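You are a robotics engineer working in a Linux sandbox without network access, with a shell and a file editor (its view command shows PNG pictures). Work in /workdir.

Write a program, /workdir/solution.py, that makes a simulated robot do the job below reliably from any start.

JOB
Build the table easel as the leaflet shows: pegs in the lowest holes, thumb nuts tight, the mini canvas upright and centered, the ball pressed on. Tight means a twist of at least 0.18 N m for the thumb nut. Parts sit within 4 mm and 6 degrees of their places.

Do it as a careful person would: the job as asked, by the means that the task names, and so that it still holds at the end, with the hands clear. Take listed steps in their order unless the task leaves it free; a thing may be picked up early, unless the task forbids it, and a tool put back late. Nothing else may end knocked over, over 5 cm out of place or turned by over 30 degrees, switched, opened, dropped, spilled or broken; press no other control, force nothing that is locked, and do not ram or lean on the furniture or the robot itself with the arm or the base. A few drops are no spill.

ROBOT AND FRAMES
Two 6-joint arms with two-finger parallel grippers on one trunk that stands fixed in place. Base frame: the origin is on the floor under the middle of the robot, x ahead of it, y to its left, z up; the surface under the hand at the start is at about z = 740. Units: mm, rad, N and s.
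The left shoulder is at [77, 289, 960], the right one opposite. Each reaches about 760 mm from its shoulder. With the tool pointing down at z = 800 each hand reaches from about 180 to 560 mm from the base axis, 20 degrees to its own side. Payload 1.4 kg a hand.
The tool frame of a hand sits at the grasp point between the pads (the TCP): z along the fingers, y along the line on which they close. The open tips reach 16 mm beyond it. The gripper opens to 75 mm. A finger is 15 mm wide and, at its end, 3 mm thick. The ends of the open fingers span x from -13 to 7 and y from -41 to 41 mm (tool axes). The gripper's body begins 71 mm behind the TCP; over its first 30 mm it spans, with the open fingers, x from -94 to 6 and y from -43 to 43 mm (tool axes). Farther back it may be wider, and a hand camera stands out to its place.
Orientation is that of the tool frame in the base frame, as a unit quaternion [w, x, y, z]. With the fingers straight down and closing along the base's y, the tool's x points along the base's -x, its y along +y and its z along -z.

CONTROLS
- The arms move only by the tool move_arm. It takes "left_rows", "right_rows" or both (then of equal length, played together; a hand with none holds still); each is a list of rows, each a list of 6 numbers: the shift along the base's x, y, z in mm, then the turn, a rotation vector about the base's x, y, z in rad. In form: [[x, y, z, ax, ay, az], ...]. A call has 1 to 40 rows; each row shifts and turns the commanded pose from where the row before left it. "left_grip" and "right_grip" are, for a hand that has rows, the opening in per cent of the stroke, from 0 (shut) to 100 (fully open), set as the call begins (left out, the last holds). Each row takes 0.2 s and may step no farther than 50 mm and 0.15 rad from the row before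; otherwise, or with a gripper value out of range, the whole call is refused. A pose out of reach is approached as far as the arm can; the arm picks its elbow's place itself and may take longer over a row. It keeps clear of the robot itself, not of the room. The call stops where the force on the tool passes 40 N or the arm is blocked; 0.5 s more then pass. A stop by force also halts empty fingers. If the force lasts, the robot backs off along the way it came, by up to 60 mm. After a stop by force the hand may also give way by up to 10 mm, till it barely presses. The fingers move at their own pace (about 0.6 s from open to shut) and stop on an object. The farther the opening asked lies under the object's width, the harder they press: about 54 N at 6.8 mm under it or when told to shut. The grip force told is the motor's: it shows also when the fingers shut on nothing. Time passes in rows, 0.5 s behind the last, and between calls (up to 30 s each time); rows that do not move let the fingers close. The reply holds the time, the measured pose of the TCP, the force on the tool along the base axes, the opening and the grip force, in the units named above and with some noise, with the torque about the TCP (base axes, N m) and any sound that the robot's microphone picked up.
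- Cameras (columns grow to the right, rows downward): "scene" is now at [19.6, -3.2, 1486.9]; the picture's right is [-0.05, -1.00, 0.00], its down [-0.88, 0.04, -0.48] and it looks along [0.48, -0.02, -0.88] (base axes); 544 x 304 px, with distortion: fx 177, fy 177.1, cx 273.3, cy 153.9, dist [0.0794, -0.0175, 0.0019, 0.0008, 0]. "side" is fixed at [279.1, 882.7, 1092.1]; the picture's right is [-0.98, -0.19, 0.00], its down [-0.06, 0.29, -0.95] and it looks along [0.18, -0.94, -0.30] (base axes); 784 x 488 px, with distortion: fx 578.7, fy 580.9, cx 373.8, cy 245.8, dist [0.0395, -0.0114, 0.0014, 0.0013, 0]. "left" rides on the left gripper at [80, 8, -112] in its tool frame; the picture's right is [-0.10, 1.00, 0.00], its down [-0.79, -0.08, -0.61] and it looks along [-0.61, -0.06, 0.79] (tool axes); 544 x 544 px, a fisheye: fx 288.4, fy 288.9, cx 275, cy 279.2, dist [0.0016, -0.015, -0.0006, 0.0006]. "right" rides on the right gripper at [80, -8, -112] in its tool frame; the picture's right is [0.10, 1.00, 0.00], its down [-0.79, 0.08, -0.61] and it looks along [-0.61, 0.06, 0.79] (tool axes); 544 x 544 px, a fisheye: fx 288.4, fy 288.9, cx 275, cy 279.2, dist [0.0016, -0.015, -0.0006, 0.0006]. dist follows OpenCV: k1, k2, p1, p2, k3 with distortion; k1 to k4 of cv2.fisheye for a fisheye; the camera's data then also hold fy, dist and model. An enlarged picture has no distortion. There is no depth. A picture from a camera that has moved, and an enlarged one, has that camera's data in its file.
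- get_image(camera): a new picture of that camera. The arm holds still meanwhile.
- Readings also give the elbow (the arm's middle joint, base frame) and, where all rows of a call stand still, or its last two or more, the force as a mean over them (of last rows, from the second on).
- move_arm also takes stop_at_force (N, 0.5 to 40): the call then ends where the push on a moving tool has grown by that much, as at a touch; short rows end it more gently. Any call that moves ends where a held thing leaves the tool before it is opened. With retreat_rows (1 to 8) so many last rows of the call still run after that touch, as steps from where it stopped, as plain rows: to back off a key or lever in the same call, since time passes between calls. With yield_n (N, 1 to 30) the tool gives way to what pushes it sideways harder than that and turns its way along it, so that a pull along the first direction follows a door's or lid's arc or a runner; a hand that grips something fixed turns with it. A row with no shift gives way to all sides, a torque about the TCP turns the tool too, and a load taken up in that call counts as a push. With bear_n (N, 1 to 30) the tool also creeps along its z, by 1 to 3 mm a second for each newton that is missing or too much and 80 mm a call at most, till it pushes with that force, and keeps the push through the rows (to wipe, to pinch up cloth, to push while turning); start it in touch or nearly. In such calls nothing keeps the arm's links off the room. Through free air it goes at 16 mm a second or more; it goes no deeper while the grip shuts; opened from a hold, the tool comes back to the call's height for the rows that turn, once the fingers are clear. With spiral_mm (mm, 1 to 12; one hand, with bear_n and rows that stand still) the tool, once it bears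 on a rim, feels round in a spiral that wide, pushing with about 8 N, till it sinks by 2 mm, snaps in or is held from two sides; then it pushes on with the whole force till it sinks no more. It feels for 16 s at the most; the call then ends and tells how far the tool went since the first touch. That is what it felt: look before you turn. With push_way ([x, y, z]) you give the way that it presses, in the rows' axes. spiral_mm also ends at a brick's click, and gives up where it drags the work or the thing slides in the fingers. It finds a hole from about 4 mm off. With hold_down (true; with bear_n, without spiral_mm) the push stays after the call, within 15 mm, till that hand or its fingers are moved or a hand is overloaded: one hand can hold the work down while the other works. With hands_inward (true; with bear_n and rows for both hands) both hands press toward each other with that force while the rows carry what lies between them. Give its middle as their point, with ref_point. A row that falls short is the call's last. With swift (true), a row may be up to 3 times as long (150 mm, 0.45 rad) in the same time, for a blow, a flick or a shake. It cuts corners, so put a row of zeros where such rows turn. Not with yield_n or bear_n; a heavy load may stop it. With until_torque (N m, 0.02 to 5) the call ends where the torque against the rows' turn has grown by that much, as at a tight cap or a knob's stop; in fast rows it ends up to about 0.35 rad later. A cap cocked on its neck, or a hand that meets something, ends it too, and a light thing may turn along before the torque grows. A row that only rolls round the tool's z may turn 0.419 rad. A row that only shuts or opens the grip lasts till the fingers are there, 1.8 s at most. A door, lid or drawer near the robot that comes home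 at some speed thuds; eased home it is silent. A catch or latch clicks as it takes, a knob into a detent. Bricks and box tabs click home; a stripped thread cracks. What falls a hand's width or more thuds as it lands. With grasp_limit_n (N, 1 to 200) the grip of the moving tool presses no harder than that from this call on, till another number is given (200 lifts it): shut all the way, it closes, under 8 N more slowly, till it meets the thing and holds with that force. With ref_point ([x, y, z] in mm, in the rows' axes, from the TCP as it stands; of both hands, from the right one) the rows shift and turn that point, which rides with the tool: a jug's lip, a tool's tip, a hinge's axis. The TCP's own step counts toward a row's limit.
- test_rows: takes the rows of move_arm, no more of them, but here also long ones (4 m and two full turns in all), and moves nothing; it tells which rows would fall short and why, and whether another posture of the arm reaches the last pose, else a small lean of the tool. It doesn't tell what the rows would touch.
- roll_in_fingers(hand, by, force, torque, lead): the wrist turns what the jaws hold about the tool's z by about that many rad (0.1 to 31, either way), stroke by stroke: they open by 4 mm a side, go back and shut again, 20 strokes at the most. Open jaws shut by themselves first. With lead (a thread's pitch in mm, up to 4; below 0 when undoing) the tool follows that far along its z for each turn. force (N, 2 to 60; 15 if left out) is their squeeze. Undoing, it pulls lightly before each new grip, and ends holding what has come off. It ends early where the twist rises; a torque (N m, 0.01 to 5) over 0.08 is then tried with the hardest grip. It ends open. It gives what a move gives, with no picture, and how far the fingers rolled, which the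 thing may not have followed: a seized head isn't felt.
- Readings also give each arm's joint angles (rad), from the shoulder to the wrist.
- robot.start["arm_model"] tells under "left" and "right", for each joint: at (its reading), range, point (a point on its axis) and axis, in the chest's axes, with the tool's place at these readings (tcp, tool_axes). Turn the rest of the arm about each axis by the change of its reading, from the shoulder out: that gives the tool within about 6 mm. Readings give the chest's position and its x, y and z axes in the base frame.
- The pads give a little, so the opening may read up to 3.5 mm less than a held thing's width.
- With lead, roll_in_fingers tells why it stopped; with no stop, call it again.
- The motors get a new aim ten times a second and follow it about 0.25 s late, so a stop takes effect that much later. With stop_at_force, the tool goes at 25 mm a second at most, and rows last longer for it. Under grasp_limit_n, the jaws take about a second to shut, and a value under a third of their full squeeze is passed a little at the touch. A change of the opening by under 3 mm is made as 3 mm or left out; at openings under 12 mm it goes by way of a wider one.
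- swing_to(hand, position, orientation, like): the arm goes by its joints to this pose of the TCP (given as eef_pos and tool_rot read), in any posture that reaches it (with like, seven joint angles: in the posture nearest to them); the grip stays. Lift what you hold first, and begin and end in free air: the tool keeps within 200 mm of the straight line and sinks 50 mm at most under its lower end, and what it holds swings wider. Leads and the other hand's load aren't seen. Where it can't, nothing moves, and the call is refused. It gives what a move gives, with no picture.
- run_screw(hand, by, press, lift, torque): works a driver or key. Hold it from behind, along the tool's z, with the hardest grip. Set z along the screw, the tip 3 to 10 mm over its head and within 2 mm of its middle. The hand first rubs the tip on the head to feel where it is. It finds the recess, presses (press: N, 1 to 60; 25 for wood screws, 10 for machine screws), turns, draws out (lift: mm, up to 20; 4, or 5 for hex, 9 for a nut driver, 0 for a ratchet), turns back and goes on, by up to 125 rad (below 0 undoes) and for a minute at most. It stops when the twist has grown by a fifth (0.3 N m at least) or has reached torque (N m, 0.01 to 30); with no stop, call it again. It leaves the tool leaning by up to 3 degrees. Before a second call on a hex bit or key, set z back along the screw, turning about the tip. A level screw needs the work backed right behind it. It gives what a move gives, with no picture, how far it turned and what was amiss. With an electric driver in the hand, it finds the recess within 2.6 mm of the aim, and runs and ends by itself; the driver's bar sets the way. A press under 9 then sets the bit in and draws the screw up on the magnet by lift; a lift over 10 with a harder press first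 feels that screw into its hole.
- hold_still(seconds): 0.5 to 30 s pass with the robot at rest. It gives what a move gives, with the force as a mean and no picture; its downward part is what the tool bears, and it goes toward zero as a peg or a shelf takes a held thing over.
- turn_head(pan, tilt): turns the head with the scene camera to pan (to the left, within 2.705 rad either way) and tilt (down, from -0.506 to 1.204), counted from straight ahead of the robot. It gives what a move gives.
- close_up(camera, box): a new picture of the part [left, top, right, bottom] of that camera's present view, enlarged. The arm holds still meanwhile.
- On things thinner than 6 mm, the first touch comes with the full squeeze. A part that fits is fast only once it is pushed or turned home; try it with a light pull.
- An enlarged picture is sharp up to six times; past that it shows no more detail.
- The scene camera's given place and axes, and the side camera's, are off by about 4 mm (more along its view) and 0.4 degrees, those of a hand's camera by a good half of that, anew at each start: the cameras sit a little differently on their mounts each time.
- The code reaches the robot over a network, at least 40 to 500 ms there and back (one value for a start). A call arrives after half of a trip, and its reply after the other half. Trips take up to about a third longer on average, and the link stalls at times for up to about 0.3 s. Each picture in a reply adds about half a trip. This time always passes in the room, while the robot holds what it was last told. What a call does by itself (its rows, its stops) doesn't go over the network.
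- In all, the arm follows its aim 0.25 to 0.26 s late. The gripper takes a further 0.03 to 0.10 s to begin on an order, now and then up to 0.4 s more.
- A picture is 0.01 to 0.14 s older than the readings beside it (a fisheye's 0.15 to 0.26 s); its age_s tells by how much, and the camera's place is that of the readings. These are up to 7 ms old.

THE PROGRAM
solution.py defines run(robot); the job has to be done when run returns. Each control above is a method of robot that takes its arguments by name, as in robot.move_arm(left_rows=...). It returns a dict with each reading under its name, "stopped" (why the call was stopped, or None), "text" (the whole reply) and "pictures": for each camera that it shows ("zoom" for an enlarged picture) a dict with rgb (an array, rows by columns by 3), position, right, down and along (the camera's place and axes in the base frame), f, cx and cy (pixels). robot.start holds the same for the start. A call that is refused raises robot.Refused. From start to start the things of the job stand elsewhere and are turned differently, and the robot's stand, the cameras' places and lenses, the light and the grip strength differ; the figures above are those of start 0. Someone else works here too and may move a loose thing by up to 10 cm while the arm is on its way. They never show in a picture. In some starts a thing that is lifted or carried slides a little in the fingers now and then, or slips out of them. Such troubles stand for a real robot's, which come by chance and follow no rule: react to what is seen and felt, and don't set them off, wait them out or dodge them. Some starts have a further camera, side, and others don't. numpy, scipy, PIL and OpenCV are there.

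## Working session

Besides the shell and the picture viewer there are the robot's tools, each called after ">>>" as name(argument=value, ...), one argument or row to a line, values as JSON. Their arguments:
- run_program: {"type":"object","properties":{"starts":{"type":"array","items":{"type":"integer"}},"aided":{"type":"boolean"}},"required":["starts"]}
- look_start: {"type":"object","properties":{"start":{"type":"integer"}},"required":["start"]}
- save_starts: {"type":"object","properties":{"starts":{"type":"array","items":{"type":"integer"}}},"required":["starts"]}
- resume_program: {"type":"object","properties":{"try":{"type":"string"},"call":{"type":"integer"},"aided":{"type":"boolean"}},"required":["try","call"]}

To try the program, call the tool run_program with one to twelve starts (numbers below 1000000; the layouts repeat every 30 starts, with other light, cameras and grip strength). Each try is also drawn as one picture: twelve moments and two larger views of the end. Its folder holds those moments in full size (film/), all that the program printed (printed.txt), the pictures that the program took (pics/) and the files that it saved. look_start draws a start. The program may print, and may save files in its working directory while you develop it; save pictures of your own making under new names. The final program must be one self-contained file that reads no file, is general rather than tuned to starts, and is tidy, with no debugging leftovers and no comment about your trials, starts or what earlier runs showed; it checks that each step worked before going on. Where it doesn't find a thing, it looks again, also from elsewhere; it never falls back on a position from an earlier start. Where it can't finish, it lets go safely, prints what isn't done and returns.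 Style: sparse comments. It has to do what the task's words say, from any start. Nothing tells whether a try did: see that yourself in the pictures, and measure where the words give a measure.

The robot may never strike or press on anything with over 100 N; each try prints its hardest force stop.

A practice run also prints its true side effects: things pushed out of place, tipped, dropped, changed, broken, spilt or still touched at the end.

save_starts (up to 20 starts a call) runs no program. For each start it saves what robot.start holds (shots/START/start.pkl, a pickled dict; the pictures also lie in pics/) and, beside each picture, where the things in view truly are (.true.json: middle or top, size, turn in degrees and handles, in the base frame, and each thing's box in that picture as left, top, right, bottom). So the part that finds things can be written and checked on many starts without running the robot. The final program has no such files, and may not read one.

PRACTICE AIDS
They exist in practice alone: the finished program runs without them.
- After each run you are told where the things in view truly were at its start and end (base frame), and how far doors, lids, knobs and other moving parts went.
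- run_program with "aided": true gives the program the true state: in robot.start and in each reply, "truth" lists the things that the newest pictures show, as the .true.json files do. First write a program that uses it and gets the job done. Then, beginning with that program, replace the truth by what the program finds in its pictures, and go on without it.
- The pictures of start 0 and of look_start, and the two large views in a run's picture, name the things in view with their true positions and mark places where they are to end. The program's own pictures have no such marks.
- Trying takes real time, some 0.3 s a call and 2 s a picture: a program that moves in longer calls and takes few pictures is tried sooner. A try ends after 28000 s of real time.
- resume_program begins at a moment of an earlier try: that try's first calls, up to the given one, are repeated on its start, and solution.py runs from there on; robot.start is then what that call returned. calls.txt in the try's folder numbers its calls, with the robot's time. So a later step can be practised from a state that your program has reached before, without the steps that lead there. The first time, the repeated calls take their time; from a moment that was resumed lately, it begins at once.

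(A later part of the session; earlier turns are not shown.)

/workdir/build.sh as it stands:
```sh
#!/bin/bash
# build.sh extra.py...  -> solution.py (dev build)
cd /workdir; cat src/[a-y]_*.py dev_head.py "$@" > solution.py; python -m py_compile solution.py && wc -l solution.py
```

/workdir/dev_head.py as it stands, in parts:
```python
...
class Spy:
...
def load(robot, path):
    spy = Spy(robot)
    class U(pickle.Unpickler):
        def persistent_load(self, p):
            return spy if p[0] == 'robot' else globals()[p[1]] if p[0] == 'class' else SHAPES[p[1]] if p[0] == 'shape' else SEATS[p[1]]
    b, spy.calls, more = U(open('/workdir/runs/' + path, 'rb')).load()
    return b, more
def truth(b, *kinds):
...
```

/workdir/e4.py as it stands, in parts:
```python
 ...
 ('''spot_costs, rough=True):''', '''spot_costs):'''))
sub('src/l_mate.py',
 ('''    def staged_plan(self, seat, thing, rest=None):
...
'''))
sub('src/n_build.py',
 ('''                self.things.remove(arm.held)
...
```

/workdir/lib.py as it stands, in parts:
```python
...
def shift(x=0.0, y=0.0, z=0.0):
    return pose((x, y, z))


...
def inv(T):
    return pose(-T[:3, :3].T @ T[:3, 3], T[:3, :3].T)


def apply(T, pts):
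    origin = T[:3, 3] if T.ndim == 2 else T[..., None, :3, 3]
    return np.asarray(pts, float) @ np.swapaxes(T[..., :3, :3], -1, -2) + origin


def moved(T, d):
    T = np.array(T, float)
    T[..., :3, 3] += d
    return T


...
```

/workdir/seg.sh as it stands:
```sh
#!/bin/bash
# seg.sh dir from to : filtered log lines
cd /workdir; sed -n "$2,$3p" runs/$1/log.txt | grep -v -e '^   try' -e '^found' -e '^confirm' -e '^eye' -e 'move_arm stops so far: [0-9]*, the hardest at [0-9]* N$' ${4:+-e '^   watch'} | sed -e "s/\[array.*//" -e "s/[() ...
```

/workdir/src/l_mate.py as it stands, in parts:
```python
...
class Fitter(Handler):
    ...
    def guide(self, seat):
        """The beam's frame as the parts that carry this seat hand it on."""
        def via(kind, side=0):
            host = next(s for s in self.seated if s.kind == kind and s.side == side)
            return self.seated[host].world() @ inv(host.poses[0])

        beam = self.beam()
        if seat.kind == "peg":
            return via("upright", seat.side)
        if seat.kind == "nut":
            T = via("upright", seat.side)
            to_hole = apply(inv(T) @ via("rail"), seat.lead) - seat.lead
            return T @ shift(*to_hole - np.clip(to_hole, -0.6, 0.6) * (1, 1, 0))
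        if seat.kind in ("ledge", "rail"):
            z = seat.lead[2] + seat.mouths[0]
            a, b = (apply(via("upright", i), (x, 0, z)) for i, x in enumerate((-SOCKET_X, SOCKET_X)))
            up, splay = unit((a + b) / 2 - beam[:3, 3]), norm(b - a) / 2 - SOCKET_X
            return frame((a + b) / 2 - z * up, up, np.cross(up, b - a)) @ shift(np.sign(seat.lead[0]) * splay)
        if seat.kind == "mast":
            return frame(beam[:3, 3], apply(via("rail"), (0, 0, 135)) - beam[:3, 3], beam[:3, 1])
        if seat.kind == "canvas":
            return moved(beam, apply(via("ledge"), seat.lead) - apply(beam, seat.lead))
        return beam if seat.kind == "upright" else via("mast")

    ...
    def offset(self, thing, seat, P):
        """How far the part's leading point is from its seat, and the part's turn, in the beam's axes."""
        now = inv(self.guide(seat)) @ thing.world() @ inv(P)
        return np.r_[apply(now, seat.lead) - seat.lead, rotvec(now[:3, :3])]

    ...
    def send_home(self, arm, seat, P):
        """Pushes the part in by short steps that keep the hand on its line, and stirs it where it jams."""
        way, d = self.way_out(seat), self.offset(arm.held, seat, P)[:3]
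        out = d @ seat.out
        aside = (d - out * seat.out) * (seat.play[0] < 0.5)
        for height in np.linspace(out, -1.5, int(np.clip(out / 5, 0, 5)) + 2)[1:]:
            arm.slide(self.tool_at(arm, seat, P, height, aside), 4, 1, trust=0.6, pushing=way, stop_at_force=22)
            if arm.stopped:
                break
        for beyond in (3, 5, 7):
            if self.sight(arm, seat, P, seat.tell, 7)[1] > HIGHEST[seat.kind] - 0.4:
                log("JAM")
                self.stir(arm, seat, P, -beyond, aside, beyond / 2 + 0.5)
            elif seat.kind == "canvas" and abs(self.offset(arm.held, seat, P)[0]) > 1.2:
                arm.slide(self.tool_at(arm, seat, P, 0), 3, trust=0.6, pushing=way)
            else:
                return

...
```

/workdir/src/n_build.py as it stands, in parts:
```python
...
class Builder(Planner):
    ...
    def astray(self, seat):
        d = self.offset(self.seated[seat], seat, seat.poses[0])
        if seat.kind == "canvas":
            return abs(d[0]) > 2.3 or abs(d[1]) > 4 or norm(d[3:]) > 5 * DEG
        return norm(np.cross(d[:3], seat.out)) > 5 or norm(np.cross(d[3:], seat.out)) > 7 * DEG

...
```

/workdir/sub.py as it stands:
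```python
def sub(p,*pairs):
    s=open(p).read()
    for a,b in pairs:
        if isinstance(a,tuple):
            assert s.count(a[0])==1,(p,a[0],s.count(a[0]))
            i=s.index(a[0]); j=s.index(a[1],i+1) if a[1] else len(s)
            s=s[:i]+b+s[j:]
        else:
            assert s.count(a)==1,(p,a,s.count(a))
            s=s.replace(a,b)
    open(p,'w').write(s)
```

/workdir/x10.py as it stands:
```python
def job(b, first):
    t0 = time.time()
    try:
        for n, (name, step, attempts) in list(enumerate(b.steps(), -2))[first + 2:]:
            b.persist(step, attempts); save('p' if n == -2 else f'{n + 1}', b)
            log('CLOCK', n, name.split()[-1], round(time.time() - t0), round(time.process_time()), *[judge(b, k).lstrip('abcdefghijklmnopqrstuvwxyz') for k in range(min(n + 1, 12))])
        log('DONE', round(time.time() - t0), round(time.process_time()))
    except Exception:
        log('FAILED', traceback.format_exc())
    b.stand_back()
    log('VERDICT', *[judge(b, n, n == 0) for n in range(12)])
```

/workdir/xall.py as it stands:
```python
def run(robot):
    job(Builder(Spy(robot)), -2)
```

```bash
cd /workdir; sed -i 's/enumerate(b.steps(), -2))\[first + 2:\]/enumerate(b.steps(), -4))[first + 4:]/' x10.py; sed -i 's/-2)/-4)/' xall.py; sed -i 's/    return b, more$/    b.__dict__.setdefault("aligned", True)\n    return b, more/' dev_head.py; cat part.sh summ.sh; grep -h "VERDICT" runs/047*/log.txt; ./part.sh 047_start39 9 | cut -c1-220 | tail -40; grep "inspected\|CLOCK 1[0-9]" runs/047_start39/log.txt
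```

```text
#!/bin/bash
# part.sh dir n [from [count]] : log of step n, short
cd /workdir; a=$(grep -n "^CLOCK $(($2-1)) " runs/$1/log.txt | cut -d: -f1); z=$(grep -n "^CLOCK $2 " runs/$1/log.txt | cut -d: -f1); z=${z:-99999}
./seg.sh $1 $((a+1)) $z | sed -e 's/watch [a-z]* \[[a-z]* \([0-9.]*\).*/q\1/' -e 's/\([0-9]\.[0-9]\)[0-9]/\1/g' -e 's/ sight / /' -e 's/\[\[.*//' | awk '/^(w[0-9]*)? q/{q=$NF;next}{print $0, q; q=""}' | grep -v -e '^stand' | cut -c1-120 | tail -n +${3:-1} | head -${4:-60}
#!/bin/bash
# summ.sh NNN : one short block per start
cd /workdir; for d in runs/$1_*; do echo "== $d miss $(grep -c ^MISS $d/log.txt) stir $(grep -c ^STIR $d/log.txt) jam $(grep -c ^JAM $d/log.txt) staged $(grep -c ^put $d/log.txt) calls $(wc -l < $d/calls.txt) last $(grep ^CLOCK $d/log.txt | tail -1 | cut -d" " -f2-5)"; grep -n -e ^TROUBLE -e ^RESEAT -e ^DONE -e Error -e 'left the tool' -e 'thud' $d/log.txt | cut -c1-110 | head -${2:-8}; grep ^VERDICT $d/log.txt; done
VERDICT upright[0,0,0] upright[-1,0,0] peg[0,-2,0] peg[-1,-2,-1] ledge[-1,0,-1] rail[-1,1,1] nut[0,1,1] nut[-1,0,1] mast[0,2,0] canvas[0,3,-1] clamp[-1,3,-1] ball[0,3,-1]
VERDICT upright[1,0,0] upright[0,0,0] peg[0,-1,0] peg[0,-2,-1] ledge[-1,0,-1] rail[-1,1,1] nut[1,0,1] nut[0,0,1] mast[0,2,0] canvas[0,3,-1] clamp[0,2,-1] ball[0,3,-1]
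VERDICT upright[0,1,0] upright[-1,1,0] peg[-1,-1,0] peg[-1,-1,0] ledge[-1,0,-1] rail[-1,2,1] nut[0,1,1] nut[-1,1,1] mast[0,2,0] canvas[-2,4,-1] clamp[-1,3,-1] ball[0,3,-1]
VERDICT upright[0,0,0] upright[0,1,0] peg[-1,-1,0] peg[-1,-1,0] ledge[1,0,-1] rail[-1,2,1] nut[0,1,1] nut[0,1,1] mast[0,2,0] canvas[-1,3,-1] clamp[0,2,-1] ball[0,3,-1]
VERDICT upright[0,0,0] upright[0,0,0] peg[0,-2,0] peg[-1,-2,0] ledge[1,0,-1] rail[0,2,1] nut[0,1,0] nut[0,0,1] mast[-1,2,0] canvas[-1,3,-1] clamp[0,3,-1] ball[0,4,-2]
VERDICT upright[1,0,0] upright[0,1,0] peg[0,-2,0] peg[0,0,0] ledge[0,0,-1] rail[-1,1,1] nut[1,0,1] nut[0,1,1] mast[0,2,0] canvas[1,3,-1] clamp[0,3,-1] ball[-1,4,-1]
VERDICT upright[53,287,-51] upright[-77,287,-51] peg[-133,80,-43] peg[-263,80,-43] ledge[-184,-137,-97] rail[-40,-138,-194] nut[-19,-283,-236] nut[-149,-283,-236] mast[-148,382,-76] canvas[136,327,-22] clamp[88,-316,-284] ball[24,-242,-312]
VERDICT upright[1,0,0] upright[0,1,0] peg[1,-1,0] peg[0,-1,0] ledge[1,0,-1] rail[0,2,1] nut[0,1,0] nut[1,2,0] mast[1,2,0] canvas[-1,3,-1] clamp[1,4,-1] ball[1,5,-2]
VERDICT upright[-1,0,0] upright[-1,0,0] peg[-1,-1,0] peg[-1,-3,-1] ledge[-1,-1,-1] rail[-1,1,1] nut[0,1,1] nut[0,-1,1] mast[-1,2,0] canvas[-3,2,-1] clamp[-1,3,-1] ball[-1,3,-1]
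VERDICT upright[265,186,-69] upright[193,93,-85] peg[-216,-22,-61] peg[-346,-22,-61] ledge[-215,150,-46] rail[-313,167,-141] nut[4,298,-134] nut[-126,298,-134] mast[281,250,-100] canvas[267,-1,-80] clamp[-386,14,-226] ball[-238,296,-217]
VERDICT upright[190,302,-48] upright[118,260,-56] peg[-139,155,-30] peg[-269,155,-30] ledge[-251,29,-68] rail[-355,-49,-179] nut[-282,-197,-221] nut[-412,-197,-221] mast[143,373,-78] canvas[271,147,-54] clamp[-424,132,-205] ball[-217,-132,-293]
VERDICT upright[44,-242,-144] upright[-86,-242,-144] peg[275,74,-44] peg[145,74,-44] ledge[69,198,-38] rail[152,297,-118] nut[-75,345,-125] nut[-205,345,-125] mast[100,-267,-191] canvas[-232,-148,-106] clamp[-52,486,-143] ball[-105,172,-239]
DIRECT canvas left 2.9  
look canvas 0.9 [1.3] [-4.0 1.3 0. 0. 0. 0.3 ] [ 0.1 -0.0 -0.1 0.1 0.0 -0.1] 
look canvas 0.8 [1.2] [0.3 0.3 0. 0. 0. 0.5] [ 0.6 0.1 0.4 -0.0 0. 0.0] 
at grip [-0.9 -2.1 -1.5 0.5 0.3 -0.3] None [ 1.8 -0.2 -0.3] 
UNRACK 0.0 [0. 0. 0. 0. 0. 0.] [0. 0. 0.] 
shut 17.4 18 [ 0.6 0.0 -0.4] 
hold canvas 0.9 [-2.8 -0.0 1.5 0.5 0.1 0.1] 17.4 
line up [0.1] 
hold canvas 0.9 [-3.9 -0.0 0.3 0.2 -1.4 -0.2] 17.4 
 watch canvas 0.9 [canvas 0.9 base 0.9 upright 0.7 upright 0.9 peg 0.8 peg 0.5 ledge 0.8 rail 0.9 nut 0.7 nut 0.8 mast 0
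w91 [ 2.9 -2.2 21.6 -0.5 -1.2 -1.0] at 8 [-0.1 1.1 -0.7] 
SAVED 9h654 call 654 
 watch canvas 0.9 [canvas 0.9 base 0.9 upright 0.8 upright 0.8 peg 0.7 peg 0.5 ledge 0.8 rail 0.8 nut 0.8 nut 0.8 mast 0
w92 [-0.0 -0.7 11.8 -0.1 0.1 -0.0] at 8 [ 0.6 -1.3 0. ] 
 watch canvas 0.8 [canvas 0.8 base 0.9 upright 0.7 upright 0.8 peg 0.7 peg 0.4 ledge 0.9 rail 0.7 nut 0.7 nut 0.8 mast 0
w93 [-0.1 -1.4 5.1 0.0 0.4 0.3] at 8 [-0.1 0.2 0.3] 
 watch canvas 0.8 [canvas 0.8 base 0.9 upright 0.8 upright 0.8 peg 0.7 peg 0.4 ledge 0.9 rail 0.7 nut 0.8 nut 0.8 mast 0
w94 [-1.1 -1.4 0.6 -0.0 0.1 0.6] at 10 [-0.3 -1.3 2.8] 
 rivals [ 0.5 3. 6. 9. 12. ] [1.1 0.8 0.6 0.6 0.6] 
 watch canvas 0.7 [canvas 0.8 base 0.9 upright 0.8 upright 0.9 peg 0.6 peg 0.5 ledge 0.8 rail 0.7 nut 0.8 nut 0.8 mast 0
w95 seated [-1.3 -1.1 0.4 0.1 -0.0 0.9] 
SAVED 10 call 673 
CLOCK 9 canvas 1130 97 [-100] [-100] [-100] [-1-3-1] [-1-1-1] [-111] [011] [0-11] [-110] [-32-1] 
 inspected peg [-0.02 -1.71  0.04 -1.33 -0.01 -0.35]
 inspected rail [-0.91  2.28  0.84  0.71  0.57  0.46]
CLOCK 10 clamp 1183 105 [-1,0,0] [-1,0,0] [-1,0,0] [-1,-3,-1] [-1,-1,-1] [-1,2,1] [0,1,1] [0,0,1] [-1,2,0] [-3,2,-1] [-1,3,-1]
CLOCK 11 ball 1244 112 [-1,0,0] [-1,0,0] [-1,0,0] [-1,-3,-1] [-1,-1,-1] [-1,2,1] [0,1,1] [0,0,1] [-1,2,0] [-3,2,-1] [-1,3,-1] [-2,4,0]
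CLOCK 12 back 1244 112 [-1,0,0] [-1,0,0] [-1,0,0] [-1,-3,-1] [-1,-1,-1] [-1,2,1] [0,1,1] [0,0,1] [-1,2,0] [-3,2,-1] [-1,3,-1] [-2,4,0]
 inspected canvas [-1.16  1.19  0.11  0.51 -0.01 -0.56]
CLOCK 13 canvas 1256 117 [-1,0,0] [-1,0,0] [-1,-1,0] [-1,-3,-1] [-1,-1,-1] [-1,1,1] [0,1,1] [0,-1,1] [-1,2,0] [-3,2,-1] [-1,3,-1] [-1,3,-1]
 inspected clamp [-1.15  0.47 -0.73  0.03 -0.24  0.85]
CLOCK 14 clamp 1265 121 [-1,0,0] [-1,0,0] [-1,-1,0] [-1,-3,-1] [-1,-1,-1] [-1,1,1] [0,1,1] [0,-1,1] [-1,2,0] [-3,2,-1] [-1,3,-1] [-1,3,-1]
 inspected ball [ 0.83 -0.01  1.66  0.05  0.04 -0.04]
CLOCK 15 ball 1271 124 [-1,0,0] [-1,0,0] [-1,-1,0] [-1,-3,-1] [-1,-1,-1] [-1,1,1] [0,1,1] [0,-1,1] [-1,2,0] [-3,2,-1] [-1,3,-1] [-1,3,-1]
```

```bash
cd /workdir; cat > /tmp/p2.py <<'EOF'
from sub import sub
sub('src/l_mate.py',
 ('''            return moved(beam, apply(via("ledge"), seat.lead) - apply(beam, seat.lead))
''', '''            return beam @ shift(*(apply(inv(beam) @ via("ledge"), seat.lead) - seat.lead) * (0.5, 1, 1))
'''),
 ('''abs(self.offset(arm.held, seat, P)[0]) > 1.2:''', '''abs(self.offset(arm.held, seat, P)[0]) > 0.9:'''))
sub('src/n_build.py', ('abs(d[0]) > 2.3', 'abs(d[0]) > 2'))
sub('x10.py', ('def job(b, first):', 'def job(b, first, last=99):'), ('[first + 4:]', '[first + 4:last + 5]'))
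EOF
python /tmp/p2.py; cat > xprep.py <<'EOF'
def run(robot):
    job(Builder(Spy(robot)), -4, -1)
EOF
./build.sh x10.py xprep.py
```

```text
2895 solution.py
```

>>> run_program(
  starts=[8,5,34,40,41,42,43,44],
  aided=true,
)

```text
start 8: the program ran to its end; ended at 362 s after 126 calls; force stops 0; side effects: none; picture: runs/048_start8/film.png
truly, at the start (base frame, mm): easel base middle [336.0, 140.0, 764.0], turned -171.0 degrees; easel upright middle [283.0, 445.0, 748.0], turned -1.0 degrees; ledge peg middle [188.0, 57.0, 747.0], turned 15.0 degrees; easel upright middle [360.0, 410.0, 748.0], turned -24.0 degrees; ledge peg middle [397.0, -271.0, 747.0], turned -88.0 degrees; canvas ledge middle [347.0, -32.0, 750.0], turned 173.0 degrees; cross rail middle [285.0, -159.0, 748.0], turned -6.0 degrees; easel mast middle [236.0, 415.0, 746.0], turned -4.0 degrees; mini canvas middle [582.0, 366.0, 821.0], turned -84.0 degrees; canvas clamp middle [517.0, -300.0, 753.0], turned 179.0 degrees; thumb nut middle [581.0, -156.0, 747.0], turned 120.0 degrees; thumb nut middle [315.0, -395.0, 747.0], turned 10.0 degrees; mast ball middle [516.0, 10.0, 751.0], turned 67.0 degrees; peg holder middle [260.0, -250.0, 755.0], turned -90.0 degrees; canvas holder middle [583.0, 366.0, 755.0], turned -84.0 degrees; leaflet middle [735.0, -76.0, 873.0], turned -94.0 degrees
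truly, at the end (base frame, mm): easel base middle [329.0, 24.0, 764.0], turned 165.0 degrees; easel upright middle [283.0, 445.0, 748.0], turned -1.0 degrees; ledge peg middle [434.0, 396.0, 747.0], turned 99.0 degrees; easel upright middle [360.0, 410.0, 748.0], turned -24.0 degrees; ledge peg middle [397.0, -271.0, 747.0], turned -88.0 degrees; canvas ledge middle [483.0, -418.0, 750.0], turned -177.0 degrees; cross rail middle [285.0, -159.0, 748.0], turned -6.0 degrees; easel mast middle [236.0, 415.0, 746.0], turned -4.0 degrees; mini canvas middle [582.0, 366.0, 821.0], turned -84.0 degrees; canvas clamp middle [517.0, -300.0, 753.0], turned 179.0 degrees; thumb nut middle [581.0, -156.0, 747.0], turned 120.0 degrees; thumb nut middle [315.0, -395.0, 747.0], turned 10.0 degrees; mast ball middle [516.0, 10.0, 751.0], turned 67.0 degrees; wine charm box middle [280.0, -690.0, 753.0], turned -82.0 degrees; peg holder middle [260.0, -250.0, 755.0], turned -90.0 degrees; brush box middle [390.0, -730.0, 751.0], turned -92.0 degrees

start 5: the program ran to its end; ended at 345 s after 139 calls; force stops 0; side effects: none; picture: runs/048_start5/film.png
truly, at the start (base frame, mm): easel base middle [536.0, 175.0, 764.0], turned 61.0 degrees; easel upright middle [392.0, 445.0, 748.0], turned -10.0 degrees; ledge peg middle [371.0, 83.0, 747.0], turned 152.0 degrees; easel upright middle [457.0, 476.0, 748.0], turned 1.0 degrees; ledge peg middle [315.0, 114.0, 747.0], turned 146.0 degrees; canvas ledge middle [472.0, -24.0, 750.0], turned 2.0 degrees; cross rail middle [481.0, -147.0, 748.0], turned 5.0 degrees; easel mast middle [337.0, 494.0, 746.0], turned 2.0 degrees; mini canvas middle [611.0, 493.0, 821.0], turned -63.0 degrees; canvas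 clamp middle [297.0, -127.0, 753.0], turned -4.0 degrees; thumb nut middle [618.0, -210.0, 747.0], turned 117.0 degrees; thumb nut middle [480.0, -233.0, 747.0], turned -147.0 degrees; mast ball middle [620.0, -64.0, 751.0], turned -145.0 degrees; peg holder middle [360.0, -200.0, 755.0], turned -90.0 degrees
truly, at the end (base frame, mm): easel base middle [368.0, 43.0, 764.0], turned 90.0 degrees; easel upright middle [392.0, 445.0, 748.0], turned -10.0 degrees; ledge peg middle [523.0, -304.0, 747.0], turned 121.0 degrees; easel upright middle [457.0, 476.0, 748.0], turned 1.0 degrees; ledge peg middle [429.0, 304.0, 747.0], turned 143.0 degrees; canvas ledge middle [579.0, -360.0, 750.0], turned 8.0 degrees; cross rail middle [481.0, -147.0, 748.0], turned 5.0 degrees; easel mast middle [337.0, 494.0, 746.0], turned 2.0 degrees; mini canvas middle [611.0, 493.0, 821.0], turned -63.0 degrees; canvas clamp middle [297.0, -127.0, 753.0], turned -4.0 degrees; thumb nut middle [618.0, -210.0, 747.0], turned 117.0 degrees; thumb nut middle [480.0, -233.0, 747.0], turned -147.0 degrees; mast ball middle [620.0, -64.0, 751.0], turned -145.0 degrees; wine charm box middle [380.0, -640.0, 753.0], turned -82.0 degrees; varnish jar middle [380.0, -740.0, 760.0], turned -90.0 degrees; peg holder middle [360.0, -200.0, 755.0], turned -90.0 degrees

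start 34: the program ran to its end; ended at 411 s after 138 calls; force stops 0; side effects: none; picture: runs/048_start34/film.png
truly, at the start (base frame, mm): easel base middle [564.0, 191.0, 764.0], turned -1.0 degrees; easel upright middle [504.0, 469.0, 748.0], turned -1.0 degrees; ledge peg middle [318.0, 257.0, 747.0], turned 81.0 degrees; easel upright middle [441.0, 514.0, 748.0], turned 10.0 degrees; ledge peg middle [305.0, -113.0, 747.0], turned -107.0 degrees; canvas ledge middle [332.0, 25.0, 750.0], turned -91.0 degrees; cross rail middle [476.0, 38.0, 748.0], turned -20.0 degrees; easel mast middle [368.0, 565.0, 746.0], turned 1.0 degrees; mini canvas middle [652.0, 497.0, 821.0], turned -114.0 degrees; canvas clamp middle [604.0, -155.0, 753.0], turned 76.0 degrees; thumb nut middle [432.0, -110.0, 747.0], turned 76.0 degrees; thumb nut middle [584.0, -246.0, 747.0], turned 10.0 degrees; mast ball middle [540.0, -67.0, 751.0], turned -75.0 degrees; peg holder middle [360.0, -150.0, 755.0], turned -90.0 degrees
truly, at the end (base frame, mm): easel base middle [413.0, 23.0, 764.0], turned 164.0 degrees; easel upright middle [504.0, 469.0, 748.0], turned -1.0 degrees; ledge peg middle [318.0, 257.0, 747.0], turned 81.0 degrees; easel upright middle [441.0, 514.0, 748.0], turned 10.0 degrees; ledge peg middle [305.0, -113.0, 747.0], turned -107.0 degrees; canvas ledge middle [399.0, -276.0, 750.0], turned -179.0 degrees; cross rail middle [398.0, 299.0, 748.0], turned -87.0 degrees; easel mast middle [368.0, 565.0, 746.0], turned 1.0 degrees; mini canvas middle [652.0, 497.0, 821.0], turned -114.0 degrees; canvas clamp middle [604.0, -155.0, 753.0], turned 76.0 degrees; thumb nut middle [432.0, -110.0, 747.0], turned 76.0 degrees; thumb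 nut middle [584.0, -246.0, 747.0], turned 10.0 degrees; mast ball middle [540.0, -67.0, 751.0], turned -75.0 degrees; wine charm box middle [380.0, -590.0, 753.0], turned -82.0 degrees; varnish jar middle [380.0, -690.0, 760.0], turned -90.0 degrees; brush box middle [490.0, -630.0, 751.0], turned -92.0 degrees

start 40: the program ran to its end; ended at 260 s after 93 calls; force stops 0; side effects: none; picture: runs/048_start40/film.png
truly, at the start (base frame, mm): easel base middle [433.0, 93.0, 764.0], turned 96.0 degrees; easel upright middle [342.0, 312.0, 748.0], turned -6.0 degrees; ledge peg middle [339.0, -432.0, 747.0], turned 65.0 degrees; easel upright middle [430.0, 380.0, 748.0], turned -10.0 degrees; ledge peg middle [605.0, -144.0, 747.0], turned 116.0 degrees; canvas ledge middle [435.0, -95.0, 750.0], turned -175.0 degrees; cross rail middle [415.0, -196.0, 748.0], turned 20.0 degrees; easel mast middle [270.0, 386.0, 746.0], turned 4.0 degrees; mini canvas middle [537.0, 400.0, 821.0], turned -73.0 degrees; canvas clamp middle [590.0, -251.0, 753.0], turned -103.0 degrees; thumb nut middle [257.0, 41.0, 747.0], turned 44.0 degrees; thumb nut middle [437.0, -277.0, 747.0], turned 96.0 degrees; mast ball middle [276.0, -135.0, 751.0], turned -45.0 degrees; peg holder middle [310.0, -300.0, 755.0], turned -90.0 degrees; canvas holder middle [538.0, 400.0, 755.0], turned -73.0 degrees
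truly, at the end (base frame, mm): easel base middle [342.0, 53.0, 764.0], turned 180.0 degrees; easel upright middle [342.0, 312.0, 748.0], turned -6.0 degrees; ledge peg middle [339.0, -432.0, 747.0], turned 65.0 degrees; easel upright middle [430.0, 380.0, 748.0], turned -10.0 degrees; ledge peg middle [605.0, -144.0, 747.0], turned 116.0 degrees; canvas ledge middle [435.0, -95.0, 750.0], turned -175.0 degrees; cross rail middle [415.0, -196.0, 748.0], turned 20.0 degrees; easel mast middle [270.0, 386.0, 746.0], turned 4.0 degrees; mini canvas middle [537.0, 400.0, 821.0], turned -73.0 degrees; canvas clamp middle [590.0, -251.0, 753.0], turned -103.0 degrees; thumb nut middle [333.0, 563.0, 747.0], turned 116.0 degrees; thumb nut middle [437.0, -277.0, 747.0], turned 96.0 degrees; mast ball middle [276.0, -135.0, 751.0], turned -45.0 degrees; peg holder middle [310.0, -300.0, 755.0], turned -90.0 degrees; wine charm box middle [330.0, -740.0, 753.0], turned -82.0 degrees; canvas holder middle [538.0, 400.0, 755.0], turned -73.0 degrees

start 41: the program ran to its end; ended at 292 s after 112 calls; force stops 0; side effects: none; picture: runs/048_start41/film.png
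truly, at the start (base frame, mm): easel base middle [438.0, 226.0, 764.0], turned 170.0 degrees; easel upright middle [313.0, 470.0, 748.0], turned 5.0 degrees; ledge peg middle [394.0, -135.0, 747.0], turned -50.0 degrees; easel upright middle [434.0, 480.0, 748.0], turned 1.0 degrees; ledge peg middle [294.0, -24.0, 747.0], turned 115.0 degrees; canvas ledge middle [500.0, -259.0, 750.0], turned 97.0 degrees; cross rail middle [411.0, -17.0, 748.0], turned -122.0 degrees; easel mast middle [231.0, 456.0, 746.0], turned -5.0 degrees; mini canvas middle [508.0, 489.0, 821.0], turned -91.0 degrees; canvas clamp middle [370.0, -265.0, 753.0], turned -46.0 degrees; thumb nut middle [510.0, 75.0, 747.0], turned -35.0 degrees; thumb nut middle [528.0, 1.0, 747.0], turned -12.0 degrees; mast ball middle [260.0, -276.0, 751.0], turned -13.0 degrees; wine charm box middle [280.0, -640.0, 753.0], turned -82.0 degrees; peg holder middle [260.0, -200.0, 755.0], turned -90.0 degrees; brush box middle [390.0, -680.0, 751.0], turned -92.0 degrees
truly, at the end (base frame, mm): easel base middle [352.0, 24.0, 764.0], turned 165.0 degrees; easel upright middle [313.0, 470.0, 748.0], turned 5.0 degrees; ledge peg middle [394.0, -135.0, 747.0], turned -50.0 degrees; easel upright middle [434.0, 480.0, 748.0], turned 1.0 degrees; ledge peg middle [367.0, 542.0, 747.0], turned -16.0 degrees; canvas ledge middle [500.0, -259.0, 750.0], turned 97.0 degrees; cross rail middle [311.0, -376.0, 748.0], turned 175.0 degrees; easel mast middle [231.0, 456.0, 746.0], turned -5.0 degrees; mini canvas middle [508.0, 489.0, 821.0], turned -91.0 degrees; canvas clamp middle [370.0, -265.0, 753.0], turned -46.0 degrees; thumb nut middle [510.0, 75.0, 747.0], turned -35.0 degrees; thumb nut middle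 [528.0, 1.0, 747.0], turned -12.0 degrees; mast ball middle [260.0, -276.0, 751.0], turned -13.0 degrees; wine charm box middle [280.0, -640.0, 753.0], turned -82.0 degrees; brush box middle [390.0, -680.0, 751.0], turned -92.0 degrees; canvas holder middle [509.0, 489.0, 755.0], turned -91.0 degrees

start 42: the program ran to its end; ended at 271 s after 108 calls; force stops 0; side effects: none; picture: runs/048_start42/film.png
truly, at the start (base frame, mm): easel base middle [377.0, 220.0, 764.0], turned 46.0 degrees; easel upright middle [402.0, 545.0, 748.0], turned 0.0 degrees; ledge peg middle [547.0, -42.0, 747.0], turned -144.0 degrees; easel upright middle [335.0, 497.0, 748.0], turned -10.0 degrees; ledge peg middle [556.0, 23.0, 747.0], turned 123.0 degrees; canvas ledge middle [332.0, 21.0, 750.0], turned -8.0 degrees; cross rail middle [363.0, -65.0, 748.0], turned 3.0 degrees; easel mast middle [244.0, 558.0, 746.0], turned 5.0 degrees; mini canvas middle [591.0, 535.0, 821.0], turned -82.0 degrees; canvas clamp middle [427.0, -247.0, 753.0], turned -10.0 degrees; thumb nut middle [404.0, -172.0, 747.0], turned 134.0 degrees; thumb nut middle [276.0, -236.0, 747.0], turned 165.0 degrees; mast ball middle [564.0, 209.0, 751.0], turned 98.0 degrees; peg holder middle [260.0, -150.0, 755.0], turned -90.0 degrees; canvas holder middle [592.0, 535.0, 755.0], turned -82.0 degrees
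truly, at the end (base frame, mm): easel base middle [353.0, 24.0, 764.0], turned 165.0 degrees; easel upright middle [402.0, 545.0, 748.0], turned 0.0 degrees; ledge peg middle [547.0, -42.0, 747.0], turned -144.0 degrees; easel upright middle [335.0, 497.0, 748.0], turned -10.0 degrees; ledge peg middle [556.0, 23.0, 747.0], turned 123.0 degrees; canvas ledge middle [542.0, -232.0, 750.0], turned -91.0 degrees; cross rail middle [374.0, -331.0, 748.0], turned -4.0 degrees; easel mast middle [244.0, 558.0, 746.0], turned 5.0 degrees; mini canvas middle [591.0, 535.0, 821.0], turned -82.0 degrees; canvas clamp middle [427.0, -247.0, 753.0], turned -10.0 degrees; thumb nut middle [404.0, -172.0, 747.0], turned 134.0 degrees; thumb nut middle [276.0, -236.0, 747.0], turned 165.0 degrees; mast ball middle [564.0, 209.0, 751.0], turned 98.0 degrees; wine charm box middle [280.0, -590.0, 753.0], turned -82.0 degrees; varnish jar middle [280.0, -690.0, 760.0], turned -90.0 degrees; brush box middle [390.0, -630.0, 751.0], turned -92.0 degrees

start 43: the program ran to its end; ended at 278 s after 91 calls; force stops 0; side effects: none; picture: runs/048_start43/film.png
truly, at the start (base frame, mm): easel base middle [476.0, 112.0, 764.0], turned -170.0 degrees; easel upright middle [533.0, 412.0, 748.0], turned 17.0 degrees; ledge peg middle [685.0, -170.0, 747.0], turned -130.0 degrees; easel upright middle [467.0, 340.0, 748.0], turned -4.0 degrees; ledge peg middle [508.0, -366.0, 747.0], turned 38.0 degrees; canvas ledge middle [401.0, -102.0, 750.0], turned 170.0 degrees; cross rail middle [415.0, -211.0, 748.0], turned -4.0 degrees; easel mast middle [320.0, 405.0, 746.0], turned -1.0 degrees; mini canvas middle [709.0, 358.0, 821.0], turned -102.0 degrees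; canvas clamp middle [464.0, -453.0, 753.0], turned 108.0 degrees; thumb nut middle [707.0, -331.0, 747.0], turned -30.0 degrees; thumb nut middle [587.0, -151.0, 747.0], turned -22.0 degrees; mast ball middle [460.0, -290.0, 751.0], turned -18.0 degrees; peg holder middle [360.0, -300.0, 755.0], turned -90.0 degrees
truly, at the end (base frame, mm): easel base middle [425.0, 77.0, 764.0], turned 60.0 degrees; easel upright middle [533.0, 412.0, 748.0], turned 17.0 degrees; ledge peg middle [685.0, -170.0, 747.0], turned -130.0 degrees; easel upright middle [467.0, 340.0, 748.0], turned -4.0 degrees; ledge peg middle [508.0, -366.0, 747.0], turned 38.0 degrees; canvas ledge middle [401.0, -102.0, 750.0], turned 170.0 degrees; cross rail middle [415.0, -211.0, 748.0], turned -4.0 degrees; easel mast middle [320.0, 405.0, 746.0], turned -1.0 degrees; mini canvas middle [709.0, 358.0, 821.0], turned -102.0 degrees; canvas clamp middle [464.0, -453.0, 753.0], turned 108.0 degrees; thumb nut middle [707.0, -331.0, 747.0], turned -30.0 degrees; thumb nut middle [587.0, -151.0, 747.0], turned -22.0 degrees; mast ball middle [460.0, -290.0, 751.0], turned -18.0 degrees; peg holder middle [360.0, -300.0, 755.0], turned -90.0 degrees; wine charm box middle [380.0, -740.0, 753.0], turned -82.0 degrees

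start 44: the program ran to its end; ended at 266 s after 97 calls; force stops 0; side effects: none; picture: runs/048_start44/film.png
truly, at the start (base frame, mm): easel base middle [485.0, 132.0, 764.0], turned -7.0 degrees; easel upright middle [360.0, 393.0, 748.0], turned -13.0 degrees; ledge peg middle [352.0, -443.0, 747.0], turned 66.0 degrees; easel upright middle [413.0, 347.0, 748.0], turned 1.0 degrees; ledge peg middle [377.0, -372.0, 747.0], turned -136.0 degrees; canvas ledge middle [496.0, -55.0, 750.0], turned -176.0 degrees; cross rail middle [337.0, -167.0, 748.0], turned -21.0 degrees; easel mast middle [282.0, 288.0, 746.0], turned 9.0 degrees; mini canvas middle [550.0, 408.0, 821.0], turned -115.0 degrees; canvas clamp middle [478.0, -299.0, 753.0], turned 30.0 degrees; thumb nut middle [554.0, -356.0, 747.0], turned 65.0 degrees; thumb nut middle [387.0, -301.0, 747.0], turned 143.0 degrees; mast ball middle [517.0, -177.0, 751.0], turned -44.0 degrees; peg holder middle [310.0, -300.0, 755.0], turned -90.0 degrees; canvas holder middle [551.0, 408.0, 755.0], turned -115.0 degrees
truly, at the end (base frame, mm): easel base middle [365.0, 1.0, 764.0], turned 165.0 degrees; easel upright middle [360.0, 393.0, 748.0], turned -13.0 degrees; ledge peg middle [352.0, -443.0, 747.0], turned 66.0 degrees; easel upright middle [413.0, 347.0, 748.0], turned 1.0 degrees; ledge peg middle [377.0, -372.0, 747.0], turned -136.0 degrees; canvas ledge middle [522.0, -443.0, 750.0], turned -169.0 degrees; cross rail middle [337.0, -167.0, 748.0], turned -21.0 degrees; easel mast middle [282.0, 288.0, 746.0], turned 9.0 degrees; mini canvas middle [550.0, 408.0, 821.0], turned -115.0 degrees; canvas clamp middle [478.0, -299.0, 753.0], turned 30.0 degrees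; thumb nut middle [554.0, -356.0, 747.0], turned 65.0 degrees; thumb nut middle [387.0, -301.0, 747.0], turned 143.0 degrees; mast ball middle [517.0, -177.0, 751.0], turned -44.0 degrees; peg holder middle [310.0, -300.0, 755.0], turned -90.0 degrees; wine charm box middle [330.0, -740.0, 753.0], turned -82.0 degrees; canvas holder middle [551.0, 408.0, 755.0], turned -115.0 degrees
```

```bash
cd /workdir; for d in runs/048_*; do echo "== $d"; grep -e "^base stayed" -e ^TROUBLE -e ^DONE -e ^CLOCK -e FAILED -e "^found" $d/log.txt | awk '/^found/{n++;next}{print $0, "(found " n ")"; n=0}' | cut -c1-130; done
```

```text
== runs/048_start34
CLOCK -4 ready 3 1 (found )
TROUBLE the left hand's camera doesn't find the parts where the head saw them  (found 13)
base stayed True [ 0.   -0.01  0.    0.    0.    0.01] (found 13)
CLOCK -3 bearings 142 26 (found 0)
CLOCK -2 parts 148 28 (found 0)
CLOCK -1 down 220 45 (found 0)
DONE 220 45 (found 0)
== runs/048_start40
CLOCK -4 ready 2 1 (found )
base stayed True [-0.    0.01  0.    0.    0.   -0.  ] (found 13)
CLOCK -3 bearings 91 17 (found 0)
CLOCK -2 parts 96 18 (found 0)
CLOCK -1 down 185 38 (found 0)
DONE 185 38 (found 0)
== runs/048_start41
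CLOCK -4 ready 2 1 (found )
base stayed True [-0.02  0.01  0.    0.    0.    0.01] (found 13)
CLOCK -3 bearings 89 16 (found 0)
CLOCK -2 parts 92 17 (found 0)
CLOCK -1 down 190 37 (found 0)
DONE 190 37 (found 0)
== runs/048_start42
CLOCK -4 ready 2 1 (found )
base stayed True [-0.02 -0.03  0.    0.    0.    0.02] (found 13)
CLOCK -3 bearings 90 16 (found 0)
CLOCK -2 parts 95 18 (found 0)
CLOCK -1 down 195 38 (found 0)
DONE 195 38 (found 0)
== runs/048_start43
CLOCK -4 ready 2 1 (found )
base stayed True [ 0.01 -0.    0.    0.    0.    0.01] (found 13)
CLOCK -3 bearings 96 16 (found 0)
CLOCK -2 parts 152 28 (found 13)
CLOCK -1 down 187 39 (found 0)
DONE 187 39 (found 0)
== runs/048_start44
CLOCK -4 ready 2 1 (found )
base stayed True [ 0.02 -0.02  0.    0.    0.    0.01] (found 13)
CLOCK -3 bearings 104 17 (found 0)
CLOCK -2 parts 111 19 (found 0)
CLOCK -1 down 195 36 (found 0)
DONE 195 36 (found 0)
== runs/048_start5
CLOCK -4 ready 3 1 (found )
base stayed True [ 0.    0.    0.    0.    0.   -0.01] (found 13)
CLOCK -3 bearings 99 16 (found 0)
CLOCK -2 parts 105 18 (found 0)
TROUBLE the ledge isn't where it was  (found 0)
CLOCK -1 down 218 41 (found 1)
DONE 218 41 (found 0)
== runs/048_start8
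CLOCK -4 ready 3 1 (found )
base stayed True [-0.02  0.    0.    0.    0.    0.  ] (found 13)
CLOCK -3 bearings 96 16 (found 0)
CLOCK -2 parts 109 19 (found 2)
TROUBLE the peg isn't where it was  (found 0)
CLOCK -1 down 217 47 (found 3)
DONE 217 47 (found 0)
```

```bash
cd /workdir; sed -n '/^CLOCK -3/,/^CLOCK -2/p' runs/048_start43/log.txt | cut -c1-130 | head -70; echo; sed -n '/^CLOCK -3/,/^CLOCK -1/p' runs/048_start8/log.txt | cut -c1-130 | head -80; grep "^found" runs/048_start43/log.txt | head -13
```

```text
CLOCK -3 bearings 96 16
stand 0.9253548281237182
confirm base 0.98 0.67
confirm mast 0.96 0.92
confirm ledge 0.97 0.65
confirm block 0.97 0.98
confirm peg 0.95 0.97
confirm peg 0.88 0.97
confirm nut 0.89 0.85
confirm nut 0.91 0.9
confirm ball 0.93 1.0
found rail None
found clamp None
found upright None
found upright None
   try rail 1 0.38 [548.54 390.68] 107 1.05
   try rail 1 0.38 [533.25 385.97] -73 1.02
found rail [539.16 389.21 754.5 ]
found clamp None
found upright None
found upright None
   try clamp 0 0.52 [245.07 334.74] 0 0.67
   try clamp 0 0.52 [245.07 334.74] 180 0.52
   try clamp 0 0.43 [246.52 303.  ] 171 0.53
   try clamp 0 0.43 [246.52 303.  ] -9 0.58
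   try clamp 1 0.51 [245.07 334.74] 0 0.5
   try clamp 1 0.51 [245.07 334.74] 180 0.43
   try clamp 1 0.45 [245.07 304.44] 171 0.4
   try clamp 1 0.45 [245.07 304.44] -9 0.46
   try clamp 2 0.55 [277.81 273.6 ] 81 0.26
   try clamp 2 0.52 [245.64 277.83] -99 0.3
   try clamp 2 0.51 [ 361.04 -227.79] -9 0.63
   try clamp 2 0.5 [ 365.27 -199.75] 171 0.72
   try clamp 3 0.55 [277.81 273.6 ] -99 0.38
   try clamp 3 0.52 [245.64 277.83] 81 0.37
   try clamp 3 0.51 [ 361.04 -227.79] 171 0.62
   try clamp 3 0.5 [ 365.27 -199.75] -9 0.74
   try clamp 4 0.75 [ 365.87 -230.13] 90 0.84
   try clamp 4 0.72 [ 369.38 -196.33] -99 0.7
   try clamp 4 0.67 [273.74 285.85] 171 0.59
   try clamp 4 0.66 [244.29 290.07] -9 0.5
   try clamp 5 0.75 [ 365.87 -230.13] 153 0.84
   try clamp 5 0.72 [ 369.38 -196.33] -36 0.72
   try clamp 5 0.67 [273.74 285.85] -126 0.48
   try clamp 5 0.66 [244.29 290.07] 54 0.48
found clamp [ 365.54 -215.78  765.  ]
   try upright 0 0.81 [462.36 282.15] -5 1.16
   try upright 0 0.8 [475.29 429.98] 175 1.23
   try upright 1 0.81 [462.36 282.15] 85 1.21
   try upright 1 0.8 [475.29 429.98] -95 1.32
found upright [467.08 340.39 748.  ]
   try upright 0 0.55 [251.27 383.18] -175 0.56
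   try upright 0 0.54 [267.69 236.19] 10 0.6
   try upright 1 0.55 [251.27 383.18] -85 0.65
   try upright 1 0.54 [267.69 236.19] 100 0.68
found upright None
found upright None
   try upright 0 0.59 [ 504.72 -220.13] 85 0.84
   try upright 0 0.59 [ 356.89 -207.2 ] -95 0.79
   try upright 1 0.59 [ 504.72 -220.13] 175 0.79
   try upright 1 0.59 [ 356.89 -207.2 ] -5 0.77
found upright [ 416.95 -206.36  748.  ]
SAVED p call 68
CLOCK -2 parts 152 28

CLOCK -3 bearings 96 16
stand 0.9416187166535327
confirm base 0.97 0.99
confirm mast 0.97 0.92
confirm ledge 0.99 0.97
confirm upright 0.95 0.91
confirm upright 0.83 0.92
confirm rail 0.83 0.97
confirm block 0.95 0.98
confirm clamp 0.96 0.99
confirm peg 0.92 0.99
confirm nut 0.94 0.95
confirm nut 0.93 0.91
confirm ball 0.93 0.99
found peg None
   try peg 0 0.92 [184.84  38.13] 15 1.22
found peg [179.54  56.32 747.04]
SAVED p call 55
CLOCK -2 parts 109 19
SITE [324.5  25.  740. ] 165.0 24.90136302495262
look ledge 0.95 [1.45 0.72 1.43] [-0.28  0.35  0.    0.    0.   -0.2 ] [ 0.03 -0.02  0.87  0.04 -0.04  0.  ]
look ledge 0.95 [1.45] [-0.19  0.06  0.    0.    0.   -0.05] [ 0.04  0.03 -0.19  0.08 -0.02 -0.  ]
at grip [-0.48 -0.15 -0.24 -0.1   0.03 -0.09] None [-2.33 -1.29  1.1 ]
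shut 55.7 56 [-1.15 -0.41  0.63]
hold ledge 0.95 [-0.36  0.16  0.35 -1.    0.18  0.12] 55.7
hold ledge 0.96 [ 0.05  0.17  0.08 -1.63  0.04  0.09] 55.7
put None [ 1.25 -0.81  6.27] [ 0.51 -0.01  2.4   0.02 -0.15 -0.15]
HEMMED peg
look peg 0.11 [0.18 0.17 0.16] [ 0.    0.    0.23  0.   -2.    0.  ] [ 0.   -0.01 -0.06  0.    0.    0.  ]
     shown 1
TROUBLE the peg isn't where it was 
SAVED t74 call 74
stand 0.9413841456297342
confirm base 0.98 0.99
confirm mast 0.97 0.91
confirm ledge 0.99 0.99
confirm upright 0.95 0.9
confirm upright 0.83 0.93
confirm rail 0.83 0.97
confirm block 0.96 0.98
confirm clamp 0.96 0.99
confirm peg 0.92 1.0
confirm nut 0.94 0.95
confirm nut 0.91 0.91
confirm ball 0.93 1.0
found peg None
found peg None
   try peg 0 0.93 [188.49  38.1 ] 15 1.29
found peg [183.31  57.73 747.04]
HEMMED peg
look peg 0.91 [1.38 0.63 1.36] [ 0.87 -0.   -0.12  0.   -0.04  0.  ] [ 0.05  0.01 -0.04 -0.01 -0.   -0.  ]
look peg 0.9 [1.36] [-0.05 -0.   -0.08 -0.    0.12 -0.  ] [-0.03  0.03  0.04 -0.01 -0.   -0.  ]
at grip [ 0.4   0.49  0.42  0.18  0.07 -0.17] None [-0.21  0.17  0.76]
shut 36.7 38 [0.43 0.27 0.9 ]
hold peg 0.89 [-0.41  1.05  0.48 -0.07 -0.32  0.05] 36.7
hold peg 0.94 [-0.1  -0.47  0.56  1.49 -0.57  0.03] 36.7
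put None [-1.1  -1.08  0.83] [-1.05 -0.23 -0.94 -0.17  0.34  0.16]
BASE ('left', np.float64(1.210067478901865))
look base 0.99 [1.49] [-0.01 -0.61  0.    0.    0.   -0.04] [-0.02  0.   -0.14  0.1   0.12  0.02]
look base 0.98 [1.47] [-0.07  0.19  0.    0.    0.    0.07] [ 0.03  0.02  0.25  0.11 -0.11 -0.02]
at grip [-0.27 -0.9  -0.77 -0.06  0.2   0.31] None [-1.52  0.65  1.34]
shut 33.7 34 [ 0.48 -0.66  0.04]
hold base 0.96 [-0.54  0.21  1.73 -0.27  0.36 -0.12] 33.7
hold base 0.96 [-0.08 -0.12 -0.09 -0.2   0.   -0.05] 33.7
put None [ 0.64 -2.63  4.59] [ 0.98 -0.97  1.11 -0.17 -0.18 -0.01]
look base 0.97 [1.44] [-0.87  1.4   0.    0.    0.   -0.06] [0.07 0.   0.82 0.06 0.17 0.02]
SAVED 0 call 121
CLOCK -1 down 217 47
found base [477.97 110.7  765.88]
found ledge [ 405.35 -102.71  750.  ]
found rail None
found clamp None
found upright None
found upright None
found mast [322.18 399.97 746.  ]
found nut [ 711.6  -329.09  747.  ]
found nut [ 591.08 -150.18  747.  ]
found ball [ 465.76 -289.52  751.5 ]
found peg [ 513.6  -363.93  747.04]
found peg [ 689.05 -168.75  747.04]
found block [ 365.68 -299.72  755.  ]
```

```bash
cd /workdir; ls runs/048_start43/pics | head -20; cat off.py; python - <<'EOF'
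import cv2,glob,numpy as np
f=sorted(glob.glob('/workdir/runs/048_start43/pics/*zoom*.png'))[:4]
ims=[cv2.imread(x) for x in f]; print([i.shape for i in ims], f)
h=min(i.shape[0] for i in ims); w=min(i.shape[1] for i in ims)
ims=[i[:h,:w] for i in ims]
im=np.vstack([np.hstack([ims[0],ims[2]]),np.hstack([ims[1],ims[3]])])
cv2.imwrite('/workdir/tmp/a.png',im)
EOF
```

```text
000_left.json
000_left.png
000_right.json
000_right.png
000_scene.json
000_scene.png
000_side.json
000_side.png
006_scene.json
006_scene.png
007_zoom.json
007_zoom.png
008_zoom.json
008_zoom.png
009_zoom.json
009_zoom.png
010_zoom.json
010_zoom.png
013_left.json
013_left.png
exec(open('/workdir/fake.py').read())
from PIL import Image
class Null:
    calls=0
    class Refused(Exception): pass
def save(*a,**k): pass
def load(path):
    class U(pickle.Unpickler):
        def persistent_load(self, p):
            return Null() if p[0] == 'robot' else globals()[p[1]] if p[0] == 'class' else SHAPES[p[1]] if p[0] == 'shape' else SEATS[p[1]]
    b, calls, more = U(open('/workdir/runs/' + path, 'rb')).load()
    return b
def pic_of(d,call):
    calls=[l.split() for l in open(f'/workdir/runs/{d}/calls.txt')]
    pc=[int(c[0]) for c in calls if c[3] in('close_up','get_image')]
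    pics=sorted([p for p in glob.glob(f'/workdir/runs/{d}/pics/*.png') if not p.split('/')[-1].startswith('000_')],key=lambda p:int(p.split('/')[-1].split('_')[0]))
    p=dict(zip(pc[len(pc)-len(pics):],pics))[call]
    j=json.load(open(p[:-4]+'.json')); j['rgb']=np.array(Image.open(p).convert('RGB'))
    return View(j)
def write(*ims): cv2.imwrite('/workdir/tmp/a.png',np.hstack(ims)[...,::-1])
[(307, 544, 3), (307, 544, 3), (307, 544, 3), (307, 544, 3)] ['/workdir/runs/048_start43/pics/007_zoom.png', '/workdir/runs/048_start43/pics/008_zoom.png', '/workdir/runs/048_start43/pics/009_zoom.png', '/workdir/runs/048_start43/pics/010_zoom.png']
```

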